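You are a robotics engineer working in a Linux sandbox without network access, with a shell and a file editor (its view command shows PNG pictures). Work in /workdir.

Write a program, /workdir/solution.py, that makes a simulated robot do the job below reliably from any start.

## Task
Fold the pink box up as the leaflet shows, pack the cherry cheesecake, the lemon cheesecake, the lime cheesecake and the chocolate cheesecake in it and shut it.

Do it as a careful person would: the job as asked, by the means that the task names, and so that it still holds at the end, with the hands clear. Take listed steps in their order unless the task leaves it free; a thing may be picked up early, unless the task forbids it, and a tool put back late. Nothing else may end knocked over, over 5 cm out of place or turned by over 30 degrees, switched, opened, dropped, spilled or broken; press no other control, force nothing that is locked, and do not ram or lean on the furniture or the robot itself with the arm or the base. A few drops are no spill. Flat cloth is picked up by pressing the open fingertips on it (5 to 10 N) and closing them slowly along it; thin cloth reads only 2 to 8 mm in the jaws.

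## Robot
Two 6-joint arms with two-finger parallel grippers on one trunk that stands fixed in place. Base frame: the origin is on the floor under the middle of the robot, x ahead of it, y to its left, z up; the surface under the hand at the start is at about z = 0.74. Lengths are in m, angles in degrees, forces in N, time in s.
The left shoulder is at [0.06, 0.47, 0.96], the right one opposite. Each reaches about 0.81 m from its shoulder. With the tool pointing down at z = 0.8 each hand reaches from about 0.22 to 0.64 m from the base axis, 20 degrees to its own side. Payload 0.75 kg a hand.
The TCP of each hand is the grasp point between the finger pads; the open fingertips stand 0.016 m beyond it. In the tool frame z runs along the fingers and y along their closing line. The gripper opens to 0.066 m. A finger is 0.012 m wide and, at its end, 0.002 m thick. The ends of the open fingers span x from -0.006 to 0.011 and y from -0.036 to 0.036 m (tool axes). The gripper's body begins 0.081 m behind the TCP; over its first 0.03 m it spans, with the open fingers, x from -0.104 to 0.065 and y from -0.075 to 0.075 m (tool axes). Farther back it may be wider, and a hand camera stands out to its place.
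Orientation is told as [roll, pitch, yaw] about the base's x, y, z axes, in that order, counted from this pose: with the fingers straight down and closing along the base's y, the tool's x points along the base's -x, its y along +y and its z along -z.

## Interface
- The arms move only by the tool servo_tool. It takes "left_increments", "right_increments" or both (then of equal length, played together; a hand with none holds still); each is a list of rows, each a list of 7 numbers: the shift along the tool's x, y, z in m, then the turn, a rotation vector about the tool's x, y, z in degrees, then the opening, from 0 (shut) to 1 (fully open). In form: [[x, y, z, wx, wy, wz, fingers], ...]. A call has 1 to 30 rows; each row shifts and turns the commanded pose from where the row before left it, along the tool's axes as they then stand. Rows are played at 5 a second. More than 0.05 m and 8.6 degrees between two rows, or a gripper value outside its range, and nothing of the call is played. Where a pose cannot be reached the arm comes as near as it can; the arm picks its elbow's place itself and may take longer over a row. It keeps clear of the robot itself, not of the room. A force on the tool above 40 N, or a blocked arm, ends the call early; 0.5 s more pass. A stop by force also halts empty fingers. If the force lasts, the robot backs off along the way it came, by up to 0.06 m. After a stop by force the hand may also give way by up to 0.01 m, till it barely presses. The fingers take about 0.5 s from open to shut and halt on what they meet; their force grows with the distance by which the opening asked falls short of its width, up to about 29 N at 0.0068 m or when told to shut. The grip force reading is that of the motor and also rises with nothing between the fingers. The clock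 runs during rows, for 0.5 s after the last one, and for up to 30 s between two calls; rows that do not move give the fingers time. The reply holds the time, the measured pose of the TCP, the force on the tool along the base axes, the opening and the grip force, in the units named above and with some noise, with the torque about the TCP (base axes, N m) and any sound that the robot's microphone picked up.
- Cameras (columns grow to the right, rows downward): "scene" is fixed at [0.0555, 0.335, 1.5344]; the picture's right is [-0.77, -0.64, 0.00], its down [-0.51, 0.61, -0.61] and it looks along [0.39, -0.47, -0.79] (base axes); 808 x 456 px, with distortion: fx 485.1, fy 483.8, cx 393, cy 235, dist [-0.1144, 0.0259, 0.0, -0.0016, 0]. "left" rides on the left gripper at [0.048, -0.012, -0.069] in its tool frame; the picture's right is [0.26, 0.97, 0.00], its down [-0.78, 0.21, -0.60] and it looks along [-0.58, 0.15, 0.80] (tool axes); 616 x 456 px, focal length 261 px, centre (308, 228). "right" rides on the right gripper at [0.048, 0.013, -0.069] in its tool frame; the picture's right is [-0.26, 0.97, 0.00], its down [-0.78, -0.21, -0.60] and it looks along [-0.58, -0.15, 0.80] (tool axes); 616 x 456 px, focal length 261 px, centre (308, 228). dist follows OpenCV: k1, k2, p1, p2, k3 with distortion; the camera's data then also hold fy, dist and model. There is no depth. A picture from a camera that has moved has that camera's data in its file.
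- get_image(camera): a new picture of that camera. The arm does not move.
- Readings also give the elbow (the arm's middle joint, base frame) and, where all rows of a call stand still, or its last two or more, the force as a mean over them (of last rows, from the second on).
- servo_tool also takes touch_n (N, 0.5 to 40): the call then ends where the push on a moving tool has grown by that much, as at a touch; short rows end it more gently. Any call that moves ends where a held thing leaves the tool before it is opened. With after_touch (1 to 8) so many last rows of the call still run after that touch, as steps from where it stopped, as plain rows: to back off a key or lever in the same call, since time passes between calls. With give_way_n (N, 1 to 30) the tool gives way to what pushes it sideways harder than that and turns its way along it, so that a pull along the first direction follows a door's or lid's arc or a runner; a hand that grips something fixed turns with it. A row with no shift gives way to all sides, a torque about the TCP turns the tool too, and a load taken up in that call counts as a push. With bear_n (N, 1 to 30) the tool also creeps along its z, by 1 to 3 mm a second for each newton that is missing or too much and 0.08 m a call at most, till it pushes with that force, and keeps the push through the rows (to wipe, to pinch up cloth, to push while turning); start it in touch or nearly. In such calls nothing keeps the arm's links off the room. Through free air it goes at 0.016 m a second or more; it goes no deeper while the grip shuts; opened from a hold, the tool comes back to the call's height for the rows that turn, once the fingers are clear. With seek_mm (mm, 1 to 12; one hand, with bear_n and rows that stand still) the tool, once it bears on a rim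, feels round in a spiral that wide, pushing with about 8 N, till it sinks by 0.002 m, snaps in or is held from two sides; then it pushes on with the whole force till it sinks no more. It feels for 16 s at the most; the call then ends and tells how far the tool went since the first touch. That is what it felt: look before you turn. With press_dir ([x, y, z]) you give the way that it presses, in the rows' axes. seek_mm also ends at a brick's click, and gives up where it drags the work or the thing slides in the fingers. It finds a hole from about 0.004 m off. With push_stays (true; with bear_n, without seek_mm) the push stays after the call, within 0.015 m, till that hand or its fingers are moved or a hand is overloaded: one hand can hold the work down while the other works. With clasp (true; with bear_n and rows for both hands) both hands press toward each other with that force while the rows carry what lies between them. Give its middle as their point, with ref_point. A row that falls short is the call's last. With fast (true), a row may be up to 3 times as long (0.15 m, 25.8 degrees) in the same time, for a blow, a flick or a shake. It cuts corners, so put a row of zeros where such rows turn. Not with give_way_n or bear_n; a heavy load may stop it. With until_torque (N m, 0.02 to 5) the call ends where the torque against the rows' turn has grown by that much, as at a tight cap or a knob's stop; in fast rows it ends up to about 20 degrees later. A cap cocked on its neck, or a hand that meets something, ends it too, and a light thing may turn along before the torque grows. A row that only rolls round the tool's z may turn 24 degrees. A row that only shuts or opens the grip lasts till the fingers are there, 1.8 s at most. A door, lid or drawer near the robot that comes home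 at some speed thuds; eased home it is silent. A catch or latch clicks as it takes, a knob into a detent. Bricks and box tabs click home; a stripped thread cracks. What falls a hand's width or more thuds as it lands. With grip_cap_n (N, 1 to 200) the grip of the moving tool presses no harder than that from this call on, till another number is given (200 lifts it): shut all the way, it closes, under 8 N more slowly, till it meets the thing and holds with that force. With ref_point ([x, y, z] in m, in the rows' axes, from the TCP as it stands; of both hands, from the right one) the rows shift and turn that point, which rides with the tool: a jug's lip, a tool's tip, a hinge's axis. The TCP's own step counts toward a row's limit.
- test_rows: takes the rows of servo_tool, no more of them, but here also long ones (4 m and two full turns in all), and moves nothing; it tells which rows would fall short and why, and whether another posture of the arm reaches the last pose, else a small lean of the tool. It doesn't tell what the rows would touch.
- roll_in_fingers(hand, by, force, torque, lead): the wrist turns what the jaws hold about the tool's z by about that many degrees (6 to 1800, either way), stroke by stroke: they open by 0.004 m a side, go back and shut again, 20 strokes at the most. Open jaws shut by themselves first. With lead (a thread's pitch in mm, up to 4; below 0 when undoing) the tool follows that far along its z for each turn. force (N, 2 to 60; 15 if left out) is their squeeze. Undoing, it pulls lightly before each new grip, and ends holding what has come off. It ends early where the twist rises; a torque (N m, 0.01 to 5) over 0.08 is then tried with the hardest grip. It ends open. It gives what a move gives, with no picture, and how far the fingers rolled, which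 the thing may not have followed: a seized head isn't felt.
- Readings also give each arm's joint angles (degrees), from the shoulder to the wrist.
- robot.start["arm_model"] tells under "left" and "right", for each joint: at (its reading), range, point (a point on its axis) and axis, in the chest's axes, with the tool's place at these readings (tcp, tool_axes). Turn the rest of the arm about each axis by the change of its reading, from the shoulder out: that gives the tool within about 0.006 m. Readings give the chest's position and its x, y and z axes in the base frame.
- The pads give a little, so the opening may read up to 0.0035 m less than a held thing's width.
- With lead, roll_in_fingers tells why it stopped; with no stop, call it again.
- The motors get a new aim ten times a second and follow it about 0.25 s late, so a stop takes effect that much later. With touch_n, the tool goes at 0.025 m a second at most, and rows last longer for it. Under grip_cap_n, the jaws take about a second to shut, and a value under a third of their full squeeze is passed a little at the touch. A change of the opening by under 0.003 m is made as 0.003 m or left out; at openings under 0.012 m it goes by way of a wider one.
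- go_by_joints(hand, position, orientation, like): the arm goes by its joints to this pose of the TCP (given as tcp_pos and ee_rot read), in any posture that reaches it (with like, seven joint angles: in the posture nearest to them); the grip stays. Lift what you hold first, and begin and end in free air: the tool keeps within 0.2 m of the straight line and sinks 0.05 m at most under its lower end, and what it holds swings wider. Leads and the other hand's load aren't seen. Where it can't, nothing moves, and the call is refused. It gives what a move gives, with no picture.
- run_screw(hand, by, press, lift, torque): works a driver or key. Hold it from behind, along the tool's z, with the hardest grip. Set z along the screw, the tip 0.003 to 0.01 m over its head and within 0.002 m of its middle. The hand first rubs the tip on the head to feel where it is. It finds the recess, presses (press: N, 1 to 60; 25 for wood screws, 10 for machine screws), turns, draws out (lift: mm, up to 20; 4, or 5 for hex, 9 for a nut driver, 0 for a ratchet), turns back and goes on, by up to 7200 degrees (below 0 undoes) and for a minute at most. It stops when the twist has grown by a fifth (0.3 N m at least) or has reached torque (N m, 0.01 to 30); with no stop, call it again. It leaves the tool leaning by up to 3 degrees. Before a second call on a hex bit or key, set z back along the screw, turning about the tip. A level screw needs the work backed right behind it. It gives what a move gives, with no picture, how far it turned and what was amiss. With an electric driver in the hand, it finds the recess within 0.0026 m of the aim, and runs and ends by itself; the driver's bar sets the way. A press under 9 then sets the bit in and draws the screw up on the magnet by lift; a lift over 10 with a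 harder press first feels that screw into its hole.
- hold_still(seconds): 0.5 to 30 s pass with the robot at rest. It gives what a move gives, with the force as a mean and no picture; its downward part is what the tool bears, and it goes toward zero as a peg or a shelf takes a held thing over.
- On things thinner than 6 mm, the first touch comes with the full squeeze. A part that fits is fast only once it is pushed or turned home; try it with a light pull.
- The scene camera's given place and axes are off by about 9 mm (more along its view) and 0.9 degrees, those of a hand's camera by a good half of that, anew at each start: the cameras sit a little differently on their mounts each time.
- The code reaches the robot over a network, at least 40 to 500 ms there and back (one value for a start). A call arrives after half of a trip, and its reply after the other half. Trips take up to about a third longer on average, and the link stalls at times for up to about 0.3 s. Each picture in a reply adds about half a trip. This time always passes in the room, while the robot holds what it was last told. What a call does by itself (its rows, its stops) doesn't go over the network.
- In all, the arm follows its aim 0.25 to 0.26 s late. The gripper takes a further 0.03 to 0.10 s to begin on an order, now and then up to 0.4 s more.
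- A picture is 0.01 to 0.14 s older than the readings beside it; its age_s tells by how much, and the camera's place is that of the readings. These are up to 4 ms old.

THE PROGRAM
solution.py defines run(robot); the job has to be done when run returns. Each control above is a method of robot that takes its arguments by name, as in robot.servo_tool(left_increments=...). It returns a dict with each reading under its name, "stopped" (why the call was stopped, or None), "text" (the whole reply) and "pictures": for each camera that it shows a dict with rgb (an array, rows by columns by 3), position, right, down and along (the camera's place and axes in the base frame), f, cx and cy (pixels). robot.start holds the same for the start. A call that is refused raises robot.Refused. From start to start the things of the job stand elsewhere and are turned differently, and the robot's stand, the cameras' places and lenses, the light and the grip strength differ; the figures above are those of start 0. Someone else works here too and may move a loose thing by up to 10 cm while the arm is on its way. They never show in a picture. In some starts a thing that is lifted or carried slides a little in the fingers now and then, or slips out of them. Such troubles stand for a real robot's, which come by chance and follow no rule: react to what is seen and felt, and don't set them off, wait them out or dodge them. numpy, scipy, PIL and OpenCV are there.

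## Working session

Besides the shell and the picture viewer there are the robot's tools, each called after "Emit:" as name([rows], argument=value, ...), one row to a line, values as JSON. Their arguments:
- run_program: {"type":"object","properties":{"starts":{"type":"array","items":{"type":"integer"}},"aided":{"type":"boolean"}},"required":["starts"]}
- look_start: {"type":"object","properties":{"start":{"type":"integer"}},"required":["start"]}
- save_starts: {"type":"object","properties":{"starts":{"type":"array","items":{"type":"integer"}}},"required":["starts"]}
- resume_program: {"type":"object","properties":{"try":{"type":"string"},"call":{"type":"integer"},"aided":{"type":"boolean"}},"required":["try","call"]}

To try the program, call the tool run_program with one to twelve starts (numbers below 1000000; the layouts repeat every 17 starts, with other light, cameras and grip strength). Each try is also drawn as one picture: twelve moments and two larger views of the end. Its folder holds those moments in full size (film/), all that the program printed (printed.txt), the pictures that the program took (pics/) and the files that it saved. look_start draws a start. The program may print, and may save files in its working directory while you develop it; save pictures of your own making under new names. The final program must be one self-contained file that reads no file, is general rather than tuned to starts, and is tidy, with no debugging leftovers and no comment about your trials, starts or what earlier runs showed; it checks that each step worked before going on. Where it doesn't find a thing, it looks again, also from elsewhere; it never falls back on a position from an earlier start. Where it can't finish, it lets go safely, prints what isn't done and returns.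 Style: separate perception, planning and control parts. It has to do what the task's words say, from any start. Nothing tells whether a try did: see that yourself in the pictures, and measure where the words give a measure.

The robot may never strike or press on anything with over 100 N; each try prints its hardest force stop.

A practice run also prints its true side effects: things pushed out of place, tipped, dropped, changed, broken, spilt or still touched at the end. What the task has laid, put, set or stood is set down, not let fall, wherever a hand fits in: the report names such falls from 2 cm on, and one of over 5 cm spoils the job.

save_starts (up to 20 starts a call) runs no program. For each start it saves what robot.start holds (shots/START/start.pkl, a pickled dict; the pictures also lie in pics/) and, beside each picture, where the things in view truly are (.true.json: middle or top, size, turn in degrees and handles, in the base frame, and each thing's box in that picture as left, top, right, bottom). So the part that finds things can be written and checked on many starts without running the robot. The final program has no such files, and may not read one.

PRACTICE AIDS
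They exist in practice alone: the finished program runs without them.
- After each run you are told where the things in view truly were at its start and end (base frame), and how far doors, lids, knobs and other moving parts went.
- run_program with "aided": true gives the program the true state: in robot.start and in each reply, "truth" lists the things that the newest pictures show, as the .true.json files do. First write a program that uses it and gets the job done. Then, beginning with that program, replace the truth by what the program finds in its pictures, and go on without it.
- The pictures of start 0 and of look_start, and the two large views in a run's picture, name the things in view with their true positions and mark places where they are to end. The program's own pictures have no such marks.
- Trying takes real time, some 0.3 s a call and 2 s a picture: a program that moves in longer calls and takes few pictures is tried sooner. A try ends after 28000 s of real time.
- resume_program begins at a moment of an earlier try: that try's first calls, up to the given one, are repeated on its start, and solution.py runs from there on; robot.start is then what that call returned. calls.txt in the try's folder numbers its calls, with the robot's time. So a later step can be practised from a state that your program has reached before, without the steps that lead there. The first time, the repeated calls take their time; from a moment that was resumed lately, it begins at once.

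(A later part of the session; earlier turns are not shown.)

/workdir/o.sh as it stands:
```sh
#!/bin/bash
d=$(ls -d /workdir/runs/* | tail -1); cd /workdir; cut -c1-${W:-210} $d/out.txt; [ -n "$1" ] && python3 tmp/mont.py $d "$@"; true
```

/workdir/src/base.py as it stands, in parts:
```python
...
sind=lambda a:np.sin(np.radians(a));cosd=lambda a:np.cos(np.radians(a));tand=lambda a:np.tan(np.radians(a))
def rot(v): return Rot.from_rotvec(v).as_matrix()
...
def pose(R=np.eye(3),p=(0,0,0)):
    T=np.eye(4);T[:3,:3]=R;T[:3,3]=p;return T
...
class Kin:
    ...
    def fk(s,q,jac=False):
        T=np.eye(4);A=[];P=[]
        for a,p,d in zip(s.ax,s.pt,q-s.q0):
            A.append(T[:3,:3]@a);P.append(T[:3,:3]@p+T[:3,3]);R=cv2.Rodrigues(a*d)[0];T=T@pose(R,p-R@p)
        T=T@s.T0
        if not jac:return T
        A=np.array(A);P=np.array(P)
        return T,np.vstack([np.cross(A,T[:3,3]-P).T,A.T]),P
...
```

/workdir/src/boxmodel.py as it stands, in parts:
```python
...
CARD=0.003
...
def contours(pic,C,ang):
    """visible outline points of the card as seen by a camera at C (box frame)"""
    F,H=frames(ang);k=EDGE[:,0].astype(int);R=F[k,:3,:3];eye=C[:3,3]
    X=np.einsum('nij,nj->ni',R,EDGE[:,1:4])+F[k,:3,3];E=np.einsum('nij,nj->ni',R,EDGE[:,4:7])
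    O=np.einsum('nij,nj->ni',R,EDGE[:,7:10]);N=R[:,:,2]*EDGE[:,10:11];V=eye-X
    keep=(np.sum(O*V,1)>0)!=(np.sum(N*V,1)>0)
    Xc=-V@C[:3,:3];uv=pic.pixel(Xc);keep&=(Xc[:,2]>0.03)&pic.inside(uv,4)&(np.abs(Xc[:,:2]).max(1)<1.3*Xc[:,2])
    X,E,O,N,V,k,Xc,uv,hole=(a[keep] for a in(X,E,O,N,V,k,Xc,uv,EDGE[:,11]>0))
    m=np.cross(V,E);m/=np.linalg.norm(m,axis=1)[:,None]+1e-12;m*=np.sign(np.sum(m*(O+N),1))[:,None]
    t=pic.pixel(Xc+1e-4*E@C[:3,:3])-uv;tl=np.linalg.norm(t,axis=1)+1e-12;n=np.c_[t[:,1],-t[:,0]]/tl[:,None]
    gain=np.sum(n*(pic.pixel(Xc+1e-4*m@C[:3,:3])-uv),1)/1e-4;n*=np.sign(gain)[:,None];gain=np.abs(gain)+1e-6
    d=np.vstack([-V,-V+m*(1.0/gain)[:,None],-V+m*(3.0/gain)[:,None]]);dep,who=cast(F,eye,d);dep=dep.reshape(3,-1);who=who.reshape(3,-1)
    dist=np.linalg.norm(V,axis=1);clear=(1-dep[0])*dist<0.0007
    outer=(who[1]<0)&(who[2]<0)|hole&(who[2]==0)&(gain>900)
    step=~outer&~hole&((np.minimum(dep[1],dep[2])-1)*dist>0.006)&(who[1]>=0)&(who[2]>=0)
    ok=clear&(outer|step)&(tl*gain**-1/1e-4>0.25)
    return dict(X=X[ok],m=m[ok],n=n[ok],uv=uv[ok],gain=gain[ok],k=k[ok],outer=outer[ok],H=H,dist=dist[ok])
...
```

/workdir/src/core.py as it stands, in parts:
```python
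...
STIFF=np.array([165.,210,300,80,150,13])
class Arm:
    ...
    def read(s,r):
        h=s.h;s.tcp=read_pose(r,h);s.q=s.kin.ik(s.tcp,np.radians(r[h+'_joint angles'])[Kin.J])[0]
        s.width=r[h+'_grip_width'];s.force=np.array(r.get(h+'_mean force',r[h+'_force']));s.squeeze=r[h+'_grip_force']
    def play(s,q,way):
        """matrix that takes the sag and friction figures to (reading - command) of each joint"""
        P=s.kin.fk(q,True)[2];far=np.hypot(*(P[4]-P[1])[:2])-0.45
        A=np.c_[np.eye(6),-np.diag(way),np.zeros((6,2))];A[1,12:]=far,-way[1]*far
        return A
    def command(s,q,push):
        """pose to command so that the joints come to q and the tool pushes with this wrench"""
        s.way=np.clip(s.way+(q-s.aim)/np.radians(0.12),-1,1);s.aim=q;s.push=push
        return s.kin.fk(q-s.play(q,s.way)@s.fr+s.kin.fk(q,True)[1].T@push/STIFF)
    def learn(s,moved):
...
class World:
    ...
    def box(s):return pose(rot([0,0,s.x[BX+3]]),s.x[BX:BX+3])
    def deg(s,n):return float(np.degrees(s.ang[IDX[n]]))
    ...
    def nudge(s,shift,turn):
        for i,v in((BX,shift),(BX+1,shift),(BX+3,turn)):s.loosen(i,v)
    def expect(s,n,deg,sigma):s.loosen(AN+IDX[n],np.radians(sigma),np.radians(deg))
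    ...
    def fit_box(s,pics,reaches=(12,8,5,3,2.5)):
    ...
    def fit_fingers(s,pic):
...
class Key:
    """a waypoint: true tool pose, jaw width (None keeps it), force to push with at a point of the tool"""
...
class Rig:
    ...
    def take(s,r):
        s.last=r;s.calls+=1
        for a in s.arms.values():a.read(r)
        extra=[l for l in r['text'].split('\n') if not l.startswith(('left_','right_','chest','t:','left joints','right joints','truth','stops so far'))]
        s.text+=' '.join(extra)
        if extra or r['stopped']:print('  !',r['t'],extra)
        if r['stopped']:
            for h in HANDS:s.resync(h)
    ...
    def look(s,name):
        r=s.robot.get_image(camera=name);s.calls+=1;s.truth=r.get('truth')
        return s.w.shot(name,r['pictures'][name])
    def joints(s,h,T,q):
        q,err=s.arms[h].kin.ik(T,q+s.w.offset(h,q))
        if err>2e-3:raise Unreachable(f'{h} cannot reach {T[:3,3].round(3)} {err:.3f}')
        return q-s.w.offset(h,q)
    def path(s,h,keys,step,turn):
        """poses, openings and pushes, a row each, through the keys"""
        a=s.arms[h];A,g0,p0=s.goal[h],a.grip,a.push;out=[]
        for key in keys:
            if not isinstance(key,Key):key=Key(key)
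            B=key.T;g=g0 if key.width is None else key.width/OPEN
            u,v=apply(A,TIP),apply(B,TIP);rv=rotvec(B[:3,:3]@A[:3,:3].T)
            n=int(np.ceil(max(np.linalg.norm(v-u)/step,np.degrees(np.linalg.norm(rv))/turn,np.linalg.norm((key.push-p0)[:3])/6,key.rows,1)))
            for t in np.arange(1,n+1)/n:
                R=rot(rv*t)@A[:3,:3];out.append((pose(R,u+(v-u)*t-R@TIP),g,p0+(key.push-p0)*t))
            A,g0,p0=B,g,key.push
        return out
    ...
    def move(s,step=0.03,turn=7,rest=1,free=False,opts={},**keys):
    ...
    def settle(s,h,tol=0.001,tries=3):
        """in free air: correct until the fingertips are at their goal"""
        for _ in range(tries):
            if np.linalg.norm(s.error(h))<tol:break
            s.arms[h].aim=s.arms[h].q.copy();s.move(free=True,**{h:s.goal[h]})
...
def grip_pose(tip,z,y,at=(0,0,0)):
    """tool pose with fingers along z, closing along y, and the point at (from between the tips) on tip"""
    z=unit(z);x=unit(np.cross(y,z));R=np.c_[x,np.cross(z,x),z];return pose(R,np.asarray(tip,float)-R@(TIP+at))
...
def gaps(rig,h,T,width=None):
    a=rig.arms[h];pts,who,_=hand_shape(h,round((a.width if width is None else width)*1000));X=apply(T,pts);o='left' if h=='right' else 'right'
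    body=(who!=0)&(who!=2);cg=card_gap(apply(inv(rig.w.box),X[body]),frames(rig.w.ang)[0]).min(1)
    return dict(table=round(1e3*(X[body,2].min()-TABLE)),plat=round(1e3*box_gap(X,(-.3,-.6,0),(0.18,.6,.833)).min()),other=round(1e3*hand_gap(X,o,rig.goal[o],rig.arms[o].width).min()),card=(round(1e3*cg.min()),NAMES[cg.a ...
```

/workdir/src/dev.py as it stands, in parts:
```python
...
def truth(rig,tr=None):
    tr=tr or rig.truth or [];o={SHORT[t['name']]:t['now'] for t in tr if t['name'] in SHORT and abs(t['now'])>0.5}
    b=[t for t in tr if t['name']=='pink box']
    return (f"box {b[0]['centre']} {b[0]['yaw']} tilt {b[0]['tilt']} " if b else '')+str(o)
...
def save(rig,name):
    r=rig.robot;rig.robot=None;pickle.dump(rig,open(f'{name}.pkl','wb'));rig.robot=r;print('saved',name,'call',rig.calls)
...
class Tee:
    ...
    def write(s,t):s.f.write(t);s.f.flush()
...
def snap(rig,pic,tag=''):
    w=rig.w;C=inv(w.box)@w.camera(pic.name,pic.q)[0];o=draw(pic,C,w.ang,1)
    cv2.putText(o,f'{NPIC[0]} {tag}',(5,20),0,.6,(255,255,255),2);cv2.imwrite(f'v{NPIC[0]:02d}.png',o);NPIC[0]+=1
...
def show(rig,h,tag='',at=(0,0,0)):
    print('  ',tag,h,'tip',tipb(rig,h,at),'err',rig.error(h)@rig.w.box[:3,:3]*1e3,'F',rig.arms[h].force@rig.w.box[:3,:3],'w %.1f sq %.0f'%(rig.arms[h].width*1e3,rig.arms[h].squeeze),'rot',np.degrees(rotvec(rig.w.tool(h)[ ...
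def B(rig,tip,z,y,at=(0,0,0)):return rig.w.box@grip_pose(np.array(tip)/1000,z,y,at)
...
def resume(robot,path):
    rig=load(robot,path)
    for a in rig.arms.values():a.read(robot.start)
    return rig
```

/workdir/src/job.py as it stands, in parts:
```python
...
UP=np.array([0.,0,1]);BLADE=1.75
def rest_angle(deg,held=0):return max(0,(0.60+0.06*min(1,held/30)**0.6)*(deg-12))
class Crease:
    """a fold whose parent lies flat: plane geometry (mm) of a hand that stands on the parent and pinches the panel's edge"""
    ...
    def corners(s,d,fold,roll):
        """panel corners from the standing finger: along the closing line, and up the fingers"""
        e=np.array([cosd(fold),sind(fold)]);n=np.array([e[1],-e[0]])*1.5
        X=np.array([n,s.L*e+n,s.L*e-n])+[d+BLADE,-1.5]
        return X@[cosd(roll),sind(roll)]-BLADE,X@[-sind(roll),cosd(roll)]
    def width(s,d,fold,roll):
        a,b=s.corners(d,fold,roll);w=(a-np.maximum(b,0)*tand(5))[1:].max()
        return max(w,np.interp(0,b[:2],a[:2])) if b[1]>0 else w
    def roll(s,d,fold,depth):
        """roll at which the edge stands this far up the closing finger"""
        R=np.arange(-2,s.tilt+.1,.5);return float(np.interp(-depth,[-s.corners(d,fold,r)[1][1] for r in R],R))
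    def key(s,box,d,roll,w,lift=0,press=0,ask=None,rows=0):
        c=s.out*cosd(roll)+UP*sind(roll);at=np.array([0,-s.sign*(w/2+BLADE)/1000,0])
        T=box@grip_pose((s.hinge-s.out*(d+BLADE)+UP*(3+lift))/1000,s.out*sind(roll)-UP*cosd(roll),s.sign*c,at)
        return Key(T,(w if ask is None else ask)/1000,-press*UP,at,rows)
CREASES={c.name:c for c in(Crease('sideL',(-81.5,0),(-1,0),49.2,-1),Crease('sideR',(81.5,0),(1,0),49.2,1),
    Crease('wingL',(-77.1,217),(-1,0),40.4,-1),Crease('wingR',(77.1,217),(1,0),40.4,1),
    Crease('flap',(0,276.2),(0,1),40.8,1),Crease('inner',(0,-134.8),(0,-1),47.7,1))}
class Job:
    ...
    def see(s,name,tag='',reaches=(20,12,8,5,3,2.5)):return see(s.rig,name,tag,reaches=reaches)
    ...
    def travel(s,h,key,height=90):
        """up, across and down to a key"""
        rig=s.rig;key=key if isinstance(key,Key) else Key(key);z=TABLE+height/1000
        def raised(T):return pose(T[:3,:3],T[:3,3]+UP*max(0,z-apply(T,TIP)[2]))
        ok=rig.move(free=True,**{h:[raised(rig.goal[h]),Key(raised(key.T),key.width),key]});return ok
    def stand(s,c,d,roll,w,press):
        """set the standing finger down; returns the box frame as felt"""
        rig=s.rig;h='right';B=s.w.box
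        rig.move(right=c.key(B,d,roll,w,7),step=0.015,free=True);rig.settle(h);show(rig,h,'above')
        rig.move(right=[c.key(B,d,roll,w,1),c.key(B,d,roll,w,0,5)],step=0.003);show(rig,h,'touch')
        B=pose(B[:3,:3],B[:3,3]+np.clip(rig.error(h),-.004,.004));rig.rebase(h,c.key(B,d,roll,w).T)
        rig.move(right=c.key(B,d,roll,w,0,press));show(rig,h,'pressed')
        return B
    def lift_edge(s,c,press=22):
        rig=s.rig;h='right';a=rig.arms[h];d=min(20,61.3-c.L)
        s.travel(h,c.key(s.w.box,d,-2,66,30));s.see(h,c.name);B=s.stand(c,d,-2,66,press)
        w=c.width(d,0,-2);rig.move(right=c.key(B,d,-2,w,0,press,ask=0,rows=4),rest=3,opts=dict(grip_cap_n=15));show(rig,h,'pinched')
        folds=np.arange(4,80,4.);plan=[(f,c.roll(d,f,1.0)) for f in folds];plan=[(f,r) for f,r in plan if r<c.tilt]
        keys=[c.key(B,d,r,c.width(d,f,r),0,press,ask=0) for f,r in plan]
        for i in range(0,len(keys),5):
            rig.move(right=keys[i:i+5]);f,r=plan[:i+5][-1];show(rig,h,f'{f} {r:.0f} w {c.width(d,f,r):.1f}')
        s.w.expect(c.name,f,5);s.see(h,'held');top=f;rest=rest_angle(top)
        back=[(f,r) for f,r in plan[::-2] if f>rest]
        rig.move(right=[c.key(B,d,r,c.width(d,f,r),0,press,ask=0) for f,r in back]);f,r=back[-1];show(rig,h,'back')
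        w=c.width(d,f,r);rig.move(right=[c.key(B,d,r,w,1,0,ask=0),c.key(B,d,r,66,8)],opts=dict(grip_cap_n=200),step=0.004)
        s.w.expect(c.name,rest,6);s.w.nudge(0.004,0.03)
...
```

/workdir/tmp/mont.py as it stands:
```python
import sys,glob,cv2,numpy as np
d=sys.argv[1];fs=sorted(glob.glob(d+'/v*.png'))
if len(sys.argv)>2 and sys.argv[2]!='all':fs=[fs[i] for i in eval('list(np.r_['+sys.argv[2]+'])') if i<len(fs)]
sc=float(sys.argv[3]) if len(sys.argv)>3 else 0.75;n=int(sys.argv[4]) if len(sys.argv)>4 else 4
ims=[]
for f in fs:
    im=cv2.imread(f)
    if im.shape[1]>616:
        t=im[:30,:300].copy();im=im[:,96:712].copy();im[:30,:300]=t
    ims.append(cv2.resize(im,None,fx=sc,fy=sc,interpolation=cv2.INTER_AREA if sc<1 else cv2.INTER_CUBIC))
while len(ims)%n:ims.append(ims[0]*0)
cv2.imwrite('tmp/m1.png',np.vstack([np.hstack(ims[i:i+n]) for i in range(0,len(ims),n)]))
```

```bash
cd /workdir; python3 - <<'E'
s=open('src/job.py').read()
a=s.index("    def lift_edge")
s=s[:a]+'''    def pinch(s,c,target,held=0,press=19):
        """one pinch of a panel's edge, rolled inward as far as the hold allows; returns the angle reached"""
        rig=s.rig;h='right';arm=rig.arms[h];f0=s.w.deg(c.name);r0=-2.8 if f0<5 else -1.0
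        inset=lambda:min(c.inset,62-c.width(0,max(0,s.w.deg(c.name)),r0))
        s.travel(h,c.key(s.w.box,inset(),r0,66,c.L*sind(f0)+25));s.see(h,c.name)
        f0=max(0,s.w.deg(c.name));d=inset();B=s.stand(c,d,r0,66,press);w=c.width(d,f0,r0)
        rig.move(right=c.key(B,d,r0,w,0,press,ask=0,rows=4),rest=3,opts=dict(grip_cap_n=11 if f0<5 else 9));show(rig,h,f'pinched w {w:.1f}')
        depth=min(25,c.corners(d,f0,r0)[1][1]);plan=[(f0,r0)]
        for f in np.arange(f0+5,(26 if f0<5 else target)+.1,5):
            if plan[-1][1]<c.tilt:plan.append((f,c.roll(d,f,depth)))
        def key(f,r,press=press,**k):return c.key(B,d,r,c.width(d,f,r),0,press,**k)
        rig.move(right=[key(f,r,ask=0) for f,r in plan[1:]]);f,r=plan[-1];show(rig,h,f'{f:.0f} {r:.0f} w {c.width(d,f,r):.1f}');rig.look(h);print(truth(rig))
        if f-r>28 and f<target-5:
            F=np.arange(f,target+.1,1.);W=np.array([c.width(d,f,r) for f in F]);n=max(1,int((W[0]-W[-1])/3.3))
            slide=[(np.interp(-w,-W,F),r) for w in np.linspace(W[0],W[-1],n+1)[1:]]
            keys=[key(f,r,press+6*(f>120),ask=c.width(d,f,r)-(2 if f<r+85 else 5),rows=2) for f,r in slide]
            for i in range(0,n,4):
                rig.move(right=keys[i:i+4],opts=dict(grip_cap_n=200));f,r=slide[:i+4][-1];show(rig,h,f'{f:.0f} {r:.0f} w {c.width(d,f,r):.1f}');rig.look(h);print(truth(rig))
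            if held:rig.take(rig.robot.hold_still(seconds=held))
            rest=rest_angle(f,held);back=[p for p in slide[::-2][1:] if p[0]>rest];rig.move(right=[key(f,r,8) for f,r in back])
            back=back[-1:]
        else:rest=rest_angle(f);back=[p for p in plan[::-2] if p[0]>rest];rig.move(right=[key(f,r,ask=0) for f,r in back])
        top=f;f,r=back[-1];show(rig,h,'back');w=c.width(d,f,r);r2=max(0,min(r,rest-60));w2=min(66,c.width(d,rest,r2)+12)
        rig.move(right=[c.key(B,d,r,w,3,ask=arm.grip*66),c.key(B,d,r2,w2,9,rows=3),c.key(B,d,r2,w2,65)],step=0.015,opts=dict(grip_cap_n=200))
        s.w.expect(c.name,rest,8);s.w.nudge(0.005,0.03)
        return top
    def survey(s,at=(0,60,170)):
        s.travel('right',Key(B(s.rig,at,(0,0,-1),(1,0,0)),OPEN));s.see('right','survey')
    def fold(s,c,rest):
        for i in range(5):
            if s.w.deg(c.name)>rest-6:break
            s.pinch(c,12+rest/0.62,5);s.survey((0,c.hinge[1]+60,170))
'''
open('src/job.py','w').write(s)
s=open('src/core.py').read()
s=s.replace("""        return s.kin.fk(q-s.play(q,s.way)@s.fr+s.kin.fk(q,True)[1].T@push/STIFF)""",
"""        J=s.kin.fk(q,True)[1];rub=np.linalg.lstsq(J.T,STIFF*((s.play(q,0*s.way)-s.play(q,s.way))@s.fr),rcond=1e-3)[0]
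        size=np.linalg.norm(push[:3])
        if size>1:push=push*min(1,max(10,31-rub[:3]@push[:3]/size)/size)
        return s.kin.fk(q-s.play(q,s.way)@s.fr+J.T@push/STIFF)""")
open('src/core.py','w').write(s)
E
cat > solution.py <<'E'
import sys;sys.path.insert(0,'/workdir/src')
from job import *
def run(robot):
    rig=resume(robot,'/workdir/runs/018_start4/a.pkl');w=rig.w;j=Job(rig);h='right'
    print(np.degrees(rig.arms[h].kin.lim))
    for n in('sideL','sideR'):j.fold(CREASES[n],86);save(rig,n)
E
```

```text
(no output)
```

Emit:
resume_program(try="018_start4", call=3, aided=true)

```text
start 4: the program ran to its end; ended at 215 s after 111 calls; force stops 0; side effects: none; picture: runs/020_start4/film.png
truly, at the start (base frame, m): pink box middle [0.416, -0.178, 0.741], turned -168.0 degrees; cherry cheesecake middle [0.618, 0.057, 0.762], turned 82.0 degrees; pink box inside top [0.417, -0.18, 0.743], turned -168.0 degrees; lemon cheesecake middle [0.539, 0.069, 0.762], turned 132.0 degrees; lime cheesecake middle [0.459, 0.08, 0.762], turned -178.0 degrees; chocolate cheesecake middle [0.38, 0.091, 0.762], turned -128.0 degrees; pink box right side middle [0.313, -0.2, 0.741], turned to -0.0 degrees (shut 90.0, open 0.0); pink box inner wall middle [0.383, -0.022, 0.741], turned to 0.0 degrees (shut 90.0, open 0.0); pink box right back ear middle [0.334, -0.301, 0.741], turned to 0.0 degrees (shut 90.0, open 0.0); cake board middle [0.499, 0.074, 0.745], turned 82.0 degrees; pink box back wall middle [0.438, -0.279, 0.741], turned to -0.0 degrees (shut 90.0, open 0.0); pink box wall top middle [0.389, -0.049, 0.741], turned to -0.0 degrees (shut 90.0, open 0.0); pink box right front ear middle [0.291, -0.097, 0.741], turned to -0.0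 degrees (shut 90.0, open 0.0); pink box front wall middle [0.395, -0.076, 0.741], turned to -0.0 degrees (shut 90.0, open 0.0); pink box left side middle [0.52, -0.156, 0.741], turned to -0.0 degrees (shut 90.0, open 0.0); pink box right lid wing middle [0.365, -0.399, 0.741], turned to 0.0 degrees (shut 90.0, open 0.0)
truly, at the end (base frame, m): pink box middle [0.4, -0.179, 0.741], turned -168.0 degrees; cherry cheesecake middle [0.618, 0.057, 0.762], turned 82.0 degrees; pink box inside top [0.4, -0.181, 0.743], turned -168.0 degrees; lemon cheesecake middle [0.539, 0.069, 0.762], turned 132.0 degrees; lime cheesecake middle [0.459, 0.08, 0.762], turned -178.0 degrees; chocolate cheesecake middle [0.38, 0.091, 0.762], turned -128.0 degrees; pink box right back ear middle [0.338, -0.297, 0.766], turned to -0.1 degrees (shut 90.0, open 0.0); pink box right side middle [0.317, -0.196, 0.766], turned to 82.2 degrees (shut 90.0, open 0.0); pink box back wall middle [0.421, -0.281, 0.741], turned to 0.0 degrees (shut 90.0, open 0.0); pink box left back ear middle [0.507, -0.262, 0.765], turned to -0.8 degrees (shut 90.0, open 0.0); pink box left side middle [0.486, -0.161, 0.765], turned to 75.4 degrees (shut 90.0, open 0.0); pink box lid middle [0.441, -0.377, 0.741], turned to -0.0 degrees (shut 90.0, open 0.0); pink box right front ear middle [0.296, -0.094, 0.766], turned to -0.1 degrees (shut 90.0, open 0.0); pink box front wall middle [0.379, -0.077, 0.742], turned to 0.2 degrees (shut 90.0, open 0.0); pink box left front ear middle [0.465, -0.058, 0.765], turned to -0.8 degrees (shut 90.0, open 0.0); pink box left lid wing middle [0.536, -0.36, 0.742], turned to 0.3 degrees (shut 90.0, open 0.0)
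truly, parts that move: pink box right side turns from 90 (shut) to 0 (open) degrees: -0 at the start, -0 to 140.2 on the way, 82.2 at the end; pink box inner wall turns from 90 (shut) to 0 (open) degrees: 0 at the start, -0.1 to 0 on the way, -0.1 at the end; pink box right back ear turns from 90 (shut) to 0 (open) degrees: 0 at the start, -11.8 to 0.3 on the way, -0.1 at the end; pink box back wall turns from 90 (shut) to 0 (open) degrees: -0 at the start, -0 to 0.3 on the way, 0 at the end; pink box wall top turns from 90 (shut) to 0 (open) degrees: -0 at the start, -0.1 to -0 on the way, -0.1 at the end; pink box right front ear turns from 90 (shut) to 0 (open) degrees: -0 at the start, -11.8 to 0.3 on the way, -0.1 at the end; pink box front wall turns from 90 (shut) to 0 (open) degrees: -0 at the start, -0 to 0.8 on the way, 0.2 at the end; pink box left side turns from 90 (shut) to 0 (open) degrees: -0 at the start, -0 to 134.4 on the way, 75.4 at the end
```

```bash
cd /workdir; W=170 ./o.sh all 0.6 4 | grep -v "above\|touch"
```

```text
[[-175.  175.]
 [-104.   70.]
 [   2.  178.]
 [-175.  175.]
 [-105.  126.]
 [-175.  175.]]
0 sideL right (97, 105) est [0.4082, -0.1754] 191.7 {} | true box [0.416, -0.178, 0.741] -168.0 tilt 0 {}
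   pressed right tip [-103.4   -0.1    1.2] err [-0.3  0.1 -0.5] F [ 9.6  4.5 23. ] w 65.8 sq 0 rot [ 0.1  0.1 -0.1]
   pinched w 62.0 right tip [-103.4   -0.2    1.7] err [-2.3  0.1 -0. ] F [-9.1 -3.8 11.9] w 60.6 sq 10 rot [ 0.   0.4 -0.1]
   25 17 w 60.6 right tip [-94.    1.9   7.6] err [ 5.1  2.2 -5. ] F [-1.4 -0.9  5.1] w 27.3 sq 1 rot [ 0.4 -0.8 -0.2]
box [0.42, -0.177, 0.741] -169.0 tilt 0 {'sideL': 6.1}
   back right tip [-93.9   0.5   2.9] err [ 6.7  0.7 -5.5] F [14.4  5.4 23.5] w 0.0 sq 16 rot [ 0.4 -1.1  0.2]
1 survey right (177, 202) est [0.417, -0.1709] 190.3 {'sideL': 5.3} | true box [0.429, -0.173, 0.741] -169.0 tilt 0 {'sideL': 6.1}
2 sideL right (97, 103) est [0.4179, -0.1695] 190.2 {'sideL': 5.1} | true box [0.429, -0.173, 0.741] -169.0 tilt 0 {'sideL': 6.1}
   pressed right tip [-102.8    0.6    1.8] err [-0.2 -0.1 -0.5] F [ 7.7  4.1 22.7] w 66.0 sq 0 rot [-0.1 -0.   0.1]
   pinched w 62.0 right tip [-100.6    0.6    2.1] err [ 0.  -0.  -0.2] F [-9.2 -5.5 11.6] w 62.1 sq 8 rot [-0.   0.1  0. ]
   65 45 w 54.1 right tip [-87.    5.3  20.4] err [ 1.2  4.6 -2.9] F [-6.2 -0.  17.6] w 45.2 sq 8 rot [-0.3 -0.5 -0.6]
box [0.414, -0.177, 0.741] -169.0 tilt 0 {'sideL': 48.5}
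   back right tip [-93.7   3.1  12.1] err [ 3.3  2.5 -2.7] F [11.2  6.  24.5] w 45.2 sq 9 rot [ 0.8 -0.4  0.9]
3 survey right (183, 230) est [0.4068, -0.174] 189.9 {'sideL': 22.4} | true box [0.412, -0.177, 0.741] -170.0 tilt 0 {'sideL': 20.2, 'front': 0.6}
4 sideL right (93, 100) est [0.4053, -0.1743] 189.9 {'sideL': 19.9} | true box [0.412, -0.177, 0.741] -170.0 tilt 0 {'sideL': 20.2, 'front': 0.6}
   pressed right tip [-99.4  -0.6   1.8] err [-0.6 -0.1 -0.9] F [ 1.1  0.5 27. ] w 66.0 sq 2 rot [-0.1  0.3  0.2]
   pinched w 62.0 right tip [-96.4  -0.7   2.7] err [ 0.4 -0.2 -0. ] F [-8.3 -4.2 12.5] w 59.9 sq 8 rot [-0.3  0.3  0.2]
   85 45 w 47.6 right tip [-82.5   2.7  19. ] err [-0.4  3.2 -2.3] F [-4.7  0.2 16. ] w 42.4 sq 8 rot [-0.2 -0.3 -0.5]
box [0.399, -0.182, 0.741] -169.0 tilt 0 {'sideL': 66.0, 'front': 0.8}
   106 45 w 33.2 right tip [-82.    2.6  20.9] err [-5.   3.1  4.7] F [-2.8  1.5 26.9] w 38.4 sq 16 rot [-0.   0.8 -0.4]
box [0.398, -0.182, 0.741] -169.0 tilt 0 {'sideL': 68.7, 'front': 0.8}
   123 45 w 18.8 right tip [-80.6   2.1  23.9] err [-8.6  2.6 12.7] F [-1.8  3.1 35.2] w 32.9 sq 22 rot [-0.2  1.9 -0.4]
box [0.398, -0.182, 0.741] -169.0 tilt 0 {'sideL': 73.2, 'front': 0.8}
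   150 45 w 8.1 right tip [-80.3   2.1  24.3] err [-12.2   2.6  16.9] F [-3.   3.  35.2] w 32.4 sq 22 rot [-0.3  2.4 -0.3]
box [0.398, -0.182, 0.741] -169.0 tilt 0 {'sideL': 74.2, 'front': 0.8}
   back right tip [-80.1  -1.4  25.5] err [ 0.8 -0.9  5.4] F [3.6 0.8 1.8] w 43.9 sq 0 rot [-0.5  0.1 -0. ]
5 survey right (178, 196) est [0.3909, -0.1785] 190.7 {'sideL': 47.7} | true box [0.392, -0.183, 0.742] -169.0 tilt 0 {'sideL': 42.6, 'front': 0.6}
6 sideL right (89, 109) est [0.3893, -0.1794] 190.8 {'sideL': 46.1} | true box [0.392, -0.183, 0.742] -169.0 tilt 0 {'sideL': 42.6, 'front': 0.6}
   pressed right tip [-90.9  -0.5   2.8] err [-0.2 -0.1 -0.5] F [ 2.3  2.  22.5] w 66.0 sq 0 rot [ 0.1  0.3 -0. ]
   pinched w 57.6 right tip [-81.6  -0.7   3.1] err [ 4.8 -0.3 -0.3] F [-0.1 -1.1 14.1] w 46.4 sq 5 rot [ 0.2 -0.5 -0. ]
   116 45 w 31.9 right tip [-64.9   3.4   7.5] err [ 3.6  3.8 -9. ] F [-5.8 -2.2 11.1] w 2.2 sq 9 rot [ 0.7 -0.8 -0.1]
box [0.386, -0.187, 0.741] -169.0 tilt 0 {'sideL': 134.4}
   140 45 w 16.6 right tip [-62.3   3.5   6.4] err [ 0.8  3.9 -4.6] F [-5.9  0.2 18.2] w 9.0 sq 0 rot [ 0.6 -0.3 -0. ]
box [0.383, -0.188, 0.741] -168.0 tilt 0 {'sideL': 126.7}
   150 45 w 12.8 right tip [-61.5   3.9   5.8] err [ 0.2  4.3 -3.9] F [-6.   0.2 18.5] w 6.8 sq 0 rot [ 0.5 -0.3 -0. ]
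box [0.383, -0.188, 0.741] -168.0 tilt 0 {'sideL': 131.7, 'fearL': -0.9, 'bearL': -0.8}
   back right tip [-66.7   3.4  13.8] err [ 0.5  3.8 -1.2] F [2.4 2.8 3.7] w 28.1 sq 0 rot [ 0.5 -0.4 -0.1]
7 survey right (164, 195) est [0.3732, -0.181] 191.2 {'sideL': 81.8} | true box [0.375, -0.187, 0.742] -168.0 tilt 0 {'bearL': -0.8, 'sideL': 76.3, 'fearL': -0.9}
saved sideL call 71
8 sideR right (90, 111) est [0.3705, -0.1827] 191.3 {'sideL': 81.1} | true box [0.375, -0.187, 0.742] -168.0 tilt 0 {'sideL': 76.3, 'fearL': -0.9, 'bearL': -0.8}
   pressed right tip [102.9   0.6   1.1] err [ 0.2  0.  -0.2] F [-1.2  1.1 29.6] w 65.4 sq 0 rot [ 0.1 -0.   0.1]
   pinched w 62.0 right tip [102.6   0.7   1.2] err [ 1.9  0.1 -0.3] F [ 7.   1.5 24.1] w 58.8 sq 11 rot [ 0.3 -0.3  0.1]
   25 17 w 60.6 right tip [101.5   0.6  11.1] err [ 2.8  0.1 -1.1] F [ 5.1  0.6 21. ] w 57.3 sq 10 rot [ 0.3 -0.4  0.4]
box [0.372, -0.188, 0.741] -168.0 tilt 0 {'sideR': 24.5, 'sideL': 76.1, 'fearL': -0.9, 'bearL': -0.8}
   back right tip [102.9   0.7   7.4] err [ 2.9  0.2 -0.6] F [-2.  -2.6 13. ] w 57.8 sq 11 rot [ 0.4 -0.2  0.2]
9 survey right (183, 210) est [0.3713, -0.1813] 191.3 {'sideR': 8.2, 'sideL': 81.0} | true box [0.378, -0.187, 0.741] -168.0 tilt 0 {'bearL': -0.8, 'sideL': 76.0, 'sideR'
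10 sideR right (90, 105) est [0.3727, -0.1821] 191.2 {'sideR': 7.8, 'sideL': 81.0} | true box [0.378, -0.187, 0.741] -168.0 tilt 0 {'sideR': 8.3, 'sideL': 76.0, 'fearL': 
   pressed right tip [101.1   1.    1.7] err [-0.2 -0.1 -0.4] F [ 2.3 -0.4 31.9] w 65.3 sq 0 rot [-0.1  0.1 -0.3]
   pinched w 62.0 right tip [99.2  1.   2.3] err [-0.1 -0.2  0.2] F [ 2.   0.6 19.3] w 60.2 sq 8 rot [-0.1  0.  -0. ]
   68 45 w 53.4 right tip [91.9  1.5 22.2] err [ 5.2  0.4 -0.7] F [11.6  2.5 24.5] w 48.6 sq 7 rot [ 0.  -1.3  0.2]
box [0.378, -0.187, 0.741] -168.0 tilt 0 {'sideR': 61.9, 'sideL': 76.0, 'fearL': -0.9, 'bearL': -0.8}
   back right tip [100.5   1.4  12.6] err [ 4.9  0.3 -1.9] F [-1.9 -2.8 11.9] w 45.2 sq 8 rot [ 0.1 -0.6 -0.5]
11 survey right (161, 203) est [0.3773, -0.182] 191.4 {'sideR': 30.0, 'sideL': 81.0} | true box [0.385, -0.186, 0.741] -169.0 tilt 0 {'bearL': -0.8, 'sideL': 75.7, 'sideR
12 sideR right (100, 112) est [0.3793, -0.1825] 191.2 {'sideR': 30.1, 'sideL': 81.0} | true box [0.385, -0.186, 0.741] -169.0 tilt 0 {'sideR': 30.1, 'front': 0.7, 'sideL'
   pressed right tip [92.2 -0.3  1.8] err [-0.1 -0.1 -0.1] F [ 4.7  3.6 21.5] w 64.4 sq 0 rot [ 0.1 -0.1 -0.5]
   pinched w 62.0 right tip [90.9 -0.1  1.6] err [ 0.6  0.  -0.4] F [ 5.9  3.3 25.9] w 61.5 sq 7 rot [ 0.  -0.  -0.5]
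   105 45 w 37.0 right tip [71.9  1.3 10.1] err [-0.1  1.5 -6.8] F [-0.9 -1.6  8. ] w 15.2 sq 1 rot [-0.2 -0.1 -0. ]
box [0.383, -0.188, 0.741] -169.0 tilt 0 {'sideR': 127.0, 'sideL': 75.6, 'fearL': -0.8, 'bearL': -0.8}
   121 45 w 23.6 right tip [75.2  1.8 10.9] err [ 8.   1.9 -1.2] F [14.7  5.9 28.6] w 20.5 sq 0 rot [ 0.2 -2.1  0.5]
box [0.384, -0.186, 0.741] -168.0 tilt 0 {'sideR': 119.1, 'sideL': 75.6, 'fearL': -0.8, 'bearL': -0.8}
   150 45 w 10.2 right tip [70.4  1.5  6.3] err [ 8.   1.7 -1.2] F [15.   7.6 28. ] w 7.9 sq 13 rot [ 0.1 -2.   0.7]
box [0.385, -0.186, 0.741] -168.0 tilt 0 {'sideR': 139.8, 'fearR': -10.5, 'bearR': -10.5, 'sideL': 75.6, 'fearL': -0.8, 'bearL': -0.8}
   back right tip [67.3 -1.6 15.1] err [-2.2 -1.5  0.5] F [-7.7 -3.3  4.8] w 30.2 sq 0 rot [-0.4  0.7  0.2]
13 survey right (169, 198) est [0.3894, -0.1752] 191.5 {'sideR': 87.0, 'sideL': 81.0} | true box [0.4, -0.179, 0.741] -168.0 tilt 0 {'sideR': 82.2, 'bearL': -0.8, 'sideL'
saved sideR call 114
```

```bash
cd /workdir; ls runs/020_start4/pics/*right.png | tail -3; python3 - <<'E'
import cv2,numpy as np,glob
a=cv2.imread('runs/020_start4/v13.png');b=cv2.imread(sorted(glob.glob('runs/020_start4/pics/*right.png'))[-1])
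f=lambda im:cv2.resize(im[40:330,120:500],None,fx=2,fy=2,interpolation=cv2.INTER_CUBIC)
cv2.imwrite('tmp/m1.png',np.hstack([f(a),f(b)]))
E
```

```text
runs/020_start4/pics/131_right.png
runs/020_start4/pics/134_right.png
runs/020_start4/pics/140_right.png
```

View /workdir/tmp/m1.png

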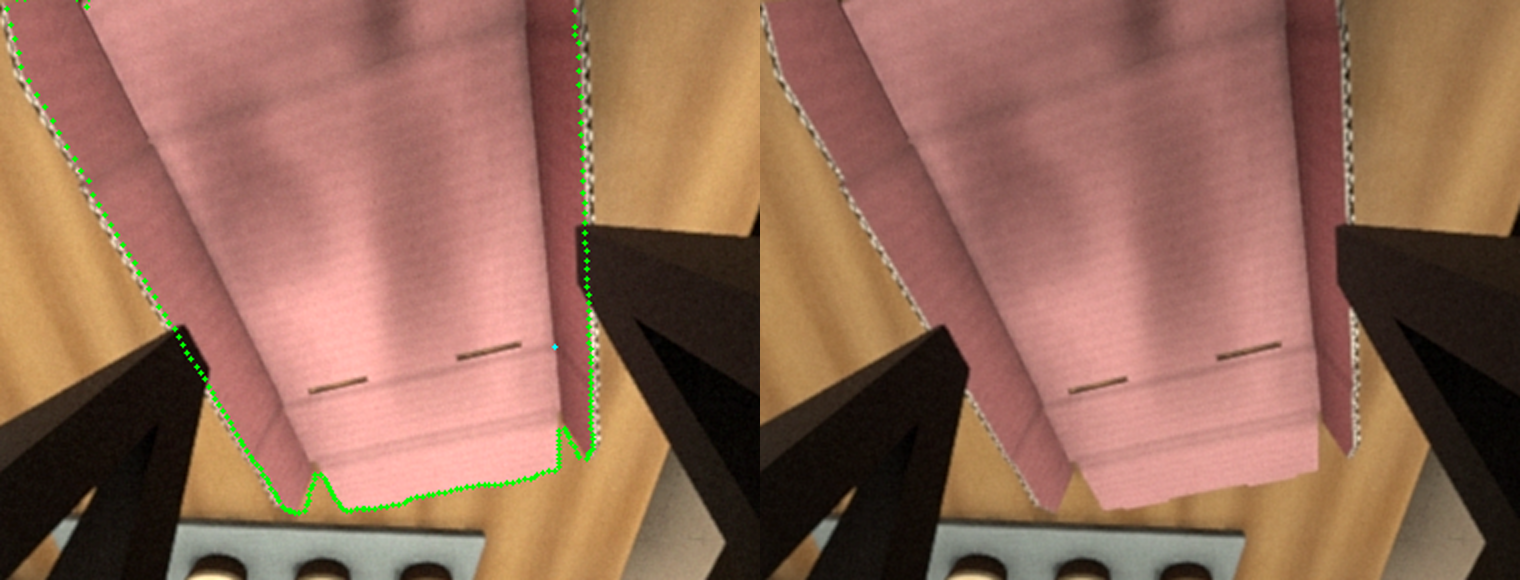

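```bash
cd /workdir; python3 - <<'E'
s=open('src/boxmodel.py').read()
s=s.replace("    keep=(np.sum(O*V,1)>0)!=(np.sum(N*V,1)>0)\n","    keep=np.sum(N*V,1)>0\n")
s=s.replace("d=np.vstack([-V,-V+m*(1.0/gain)[:,None],-V+m*(3.0/gain)[:,None]])","rim=np.clip(-np.sum(m*N,1),0,1)*CARD*gain\n    d=np.vstack([-V,-V+m*((1.0+rim)/gain)[:,None],-V+m*((3.0+rim)/gain)[:,None]])")
s=s.replace("m*=np.sign(np.sum(m*(O+N),1))[:,None]","m*=np.sign(np.sum(m*O,1))[:,None]")
open('src/boxmodel.py','w').write(s)
s=open('src/core.py').read()
s=s.replace("""        J=s.kin.fk(q,True)[1];rub=np.linalg.lstsq(J.T,STIFF*((s.play(q,0*s.way)-s.play(q,s.way))@s.fr),rcond=1e-3)[0]
        size=np.linalg.norm(push[:3])
""","""        size=np.linalg.norm(push[:3]);way=s.way*(1-0.5*min(1,size/18))
        J=s.kin.fk(q,True)[1];rub=np.linalg.lstsq(J.T,STIFF*((s.play(q,0*way)-s.play(q,way))@s.fr),rcond=1e-3)[0]
""").replace("return s.kin.fk(q-s.play(q,s.way)@s.fr+J.T@push/STIFF)","return s.kin.fk(q-s.play(q,way)@s.fr+J.T@push/STIFF)")
s=s.replace("    def path(s,h","""    def reaches(s,h,poses,margin=6):
        \"\"\"whether the arm can go through these poses with its joints well within their range\"\"\"
        a=s.arms[h];q=a.q
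        try:
            for T in poses:
                q=s.joints(h,T,q);P=a.kin.fk(q,True)[2]
                if np.degrees(np.minimum(q-a.kin.lim[:,0],a.kin.lim[:,1]-q)).min()<margin or np.linalg.norm(P[4]-P[1])>0.59:return False
        except Unreachable:return False
        return True
    def path(s,h""")
open('src/core.py','w').write(s)
s=open('src/job.py').read()
s=s.replace("def key(s,box,d,roll,w,lift=0,press=0,ask=None,rows=0):","def key(s,box,d,roll,w,lift=0,press=0,ask=None,rows=0,brace=0):")
s=s.replace("-press*UP,at,rows)","-press*UP-brace*box[:3,:3]@s.out,at,rows)")
s=s.replace("49.2,-1),Crease('sideR',(81.5,0),(1,0),49.2,1)","49.2,-1,48,20),Crease('sideR',(81.5,0),(1,0),49.2,1,48,20)")
a=s.index("    def pinch")
s=s[:a]+'''    def pinch(s,c,target,held=0,press=22):
        """one pinch of a panel's edge, rolled inward as far as the hold allows"""
        rig=s.rig;h='right';arm=rig.arms[h]
        def start():
            f=max(0,s.w.deg(c.name));r=-2.8 if f<5 else max(-1,c.roll(20,f,30));return f,r,min(c.inset,(62-c.width(0,f,r))/cosd(r))
        f0,r0,d=start();s.travel(h,c.key(s.w.box,d,r0,66,c.L*sind(f0)+25));s.see(h,c.name)
        f0,r0,d=start();B=s.stand(c,d,r0,66,press);depth=c.corners(d,f0,r0)[1][1]
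        def key(f,r,press=press,**k):return c.key(B,d,r,c.width(d,f,r),0,press,**k)
        if f0-r0<22:
            rig.move(right=key(f0,r0,ask=0,rows=4,brace=2),rest=3,opts=dict(grip_cap_n=11 if f0<5 else 8));show(rig,h,f'pinched w {c.width(d,f0,r0):.1f}');plan=[(f0,r0)]
            for f in np.arange(f0+5,(26 if f0<5 else target)+.1,5):
                if plan[-1][1]<44:plan.append((f,c.roll(d,f,depth)))
            rig.move(right=[key(f,r,ask=0,brace=3) for f,r in plan[1:]]);f,r=plan[-1];show(rig,h,f'{f:.0f} {r:.0f} w {c.width(d,f,r):.1f}');rig.look(h);print(truth(rig))
            rest=rest_angle(f);back=[p for p in plan[::-2] if p[0]>rest];rig.move(right=[key(f,r,16,ask=0,brace=2) for f,r in back])
        else:
            plan=[];last=66
            for f in np.arange(f0,target+.1,1.):
                r=c.roll(d,f,depth+(f-f0)*0.1);w=c.width(d,f,r)
                if w<last-3.3:plan.append((f,r));last=w
            if target-plan[-1][0]>3:plan.append((target,r))
            keys=[key(f,r,ask=c.width(d,f,r)-(2 if f<r+85 else 5),rows=2,brace=2) for f,r in plan]
            for i in range(0,len(keys),4):
                rig.move(right=keys[i:i+4],turn=4,opts=dict(grip_cap_n=200));f,r=plan[:i+4][-1];show(rig,h,f'{f:.0f} {r:.0f} w {c.width(d,f,r):.1f}');rig.look(h);print(truth(rig))
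            if held:rig.take(rig.robot.hold_still(seconds=held))
            rest=rest_angle(f,held);back=[p for p in plan[::-2][1:] if p[0]>rest] or plan[:1];rig.move(right=[key(f,r,14) for f,r in back])
        f,r=back[-1];show(rig,h,'back');w=c.width(d,f,r);r2=max(0,min(r,rest-60));w2=min(66,c.width(d,rest,r2)+12)
        rig.move(right=[c.key(B,d,r,w,3,ask=arm.grip*66),c.key(B,d,r2,w2,9,rows=3),c.key(B,d,r2,w2,65)],step=0.015,opts=dict(grip_cap_n=200))
        s.w.expect(c.name,rest,8);s.w.nudge(0.008,0.03)
    def survey(s,at=(0,60,170)):
        s.travel('right',Key(B(s.rig,at,(0,0,-1),(1,0,0)),OPEN));s.see('right','survey',(30,20,12,8,5,3,2.5))
    def fold(s,c,target,held,least):
        for i in range(5):
            if s.w.deg(c.name)>least:break
            s.pinch(c,target,held);s.survey((0,c.hinge[1]+60,170))
    def slide(s,goal,side):
        """take a standing side by its faces and slide the box to a pose"""
        rig=s.rig;h='right';c=CREASES[side]
        def grip(box,lift=0):
            f=s.w.deg(side);e=c.out*cosd(f)+UP*sind(f)
            return box@grip_pose((c.hinge+e*(22+lift)+UP*1.5)/1000,-e,c.sign*(c.out*sind(f)-UP*cosd(f)))
        s.travel(h,Key(grip(s.w.box,50),0.04));s.see(h,'grip');B0=s.w.box
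        rig.move(right=grip(B0),step=0.012,free=True);rig.settle(h,0.002);rig.move(right=Key(rig.goal[h],0,rows=3),opts=dict(grip_cap_n=200));show(rig,h,'gripped')
        a=np.r_[B0[:2,3],s.w.x[BX+3]];n=int(max(np.linalg.norm(goal[:2]-a[:2])/0.01,abs(goal[2]-a[2])/0.05))+1
        boxes=[pose(rot([0,0,b[2]]),[b[0],b[1],TABLE]) for b in np.linspace(a,goal,n+1)[1:]]
        rig.move(right=[grip(b) for b in boxes]);show(rig,h,'slid')
        rig.move(right=[Key(grip(boxes[-1]),0.04,rows=3),grip(boxes[-1],60)],step=0.015)
        s.w.x[[BX,BX+1,BX+3]]=goal;s.w.nudge(0.008,0.05)
    def left_key(s,tip,lean,force=(0,0,0),width=0):
        t,psi=lean;z=rot([0,0,np.radians(psi)])@[0,sind(t),-cosd(t)];at=np.array([0.005,0,0])
        return Key(B(s.rig,tip,z,(-cosd(psi),-sind(psi),0),at),width,s.w.box[:3,:3]@force,at)
    def hold(s,tip=(0,-165,3),press=20):
        rig=s.rig;h='left';tip=np.array(tip,float)
        lean=next(l for l in((30,0),(35,0),(35,10),(40,15),(45,20),(50,25)) if rig.reaches(h,[s.left_key(tip,l).T]));print('lean',lean)
        s.travel(h,s.left_key(tip+[0,0,60],lean,width=OPEN),120);p=rig.look(h);print('fingers',s.w.fit_fingers(p),s.w.fit_box([p],(40,30,20,12,8,5,3,2.5)));snap(rig,p,'left')
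        rig.move(left=s.left_key(tip+[0,0,10],lean),step=0.015,free=True);rig.settle(h,0.002);show(rig,h,'above')
        rig.move(left=[s.left_key(tip,lean,(0,0,-4)),s.left_key(tip,lean,(0,0,-press))],step=0.004);show(rig,h,'holds')
    def ear(s,name,target=152,r=32,z=33):
        rig=s.rig;h='right';sx=1 if name[-1]=='R' else -1;sy=-1 if name[0]=='f' else 1;side='side'+name[-1]
        def key(e,lean=88,gap=0,lift=0):
            hinge=np.array([sx*(81.5+47*cosd(lean)),sy*75.75]);along=np.array([-sx*sind(e),sy*cosd(e)]);n=np.array([sx*cosd(e),sy*sind(e)])
            k=49-z;section=np.array([(sx*a,b) for a in(-k*tand(5),-1.75-k*tand(22)) for b in(-5-k*tand(20),5+k*tand(20))]+[(0,5),(0,-5)])
            p=hinge+along*r+n*(1.5+gap-(section@n).min());w=66 if e<85 else np.clip(84.2+3*(e<110)-sx*p[0],8,66)
            return Key(B(rig,(p[0]+sx*w/2,p[1],z+lift),(0,0,-1),(sy,0,0)),w/1000,rows=2 if e>100 else 1)
        lean=s.w.deg(side);s.travel(h,key(0,lean,6,50));s.see(h,name);lean=s.w.deg(side)
        rig.move(right=key(0,lean,6),step=0.015,free=True);rig.settle(h,0.002);print(gaps(rig,h,key(70).T,OPEN))
        for E in((10,20,30,45),(60,75,90,105),(120,135,target)):
            rig.move(right=[key(e,min(88,lean+e/4)) for e in E],step=0.006);show(rig,h,E[-1]);s.w.expect(name,E[-1],1);s.w.expect(side,88,2);snap(rig,rig.look(h));print(truth(rig))
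        rig.move(right=[key(e) for e in(135,120,100,80)]+[key(70,lift=45)],step=0.008)
        s.w.expect(name,rest_angle(target),10);s.w.expect(side,lean,3);s.w.nudge(0.004,0.03)
'''
open('src/job.py','w').write(s)
E
cat > solution.py <<'E'
import sys;sys.path.insert(0,'/workdir/src')
from job import *
def run(robot):
    rig=resume(robot,'/workdir/runs/018_start4/a.pkl');w=rig.w;j=Job(rig);h='right';goal=np.array([0.405,-0.19,np.pi])
    j.fold(CREASES['sideL'],138,20,72);j.slide(goal,'sideL');j.survey();save(rig,'sideL')
    j.fold(CREASES['sideR'],138,20,72);save(rig,'sideR');j.hold();save(rig,'hold')
    for n in('fearR','fearL'):j.ear(n);j.survey((0,60,200))
E
```

```text
(no output)
```

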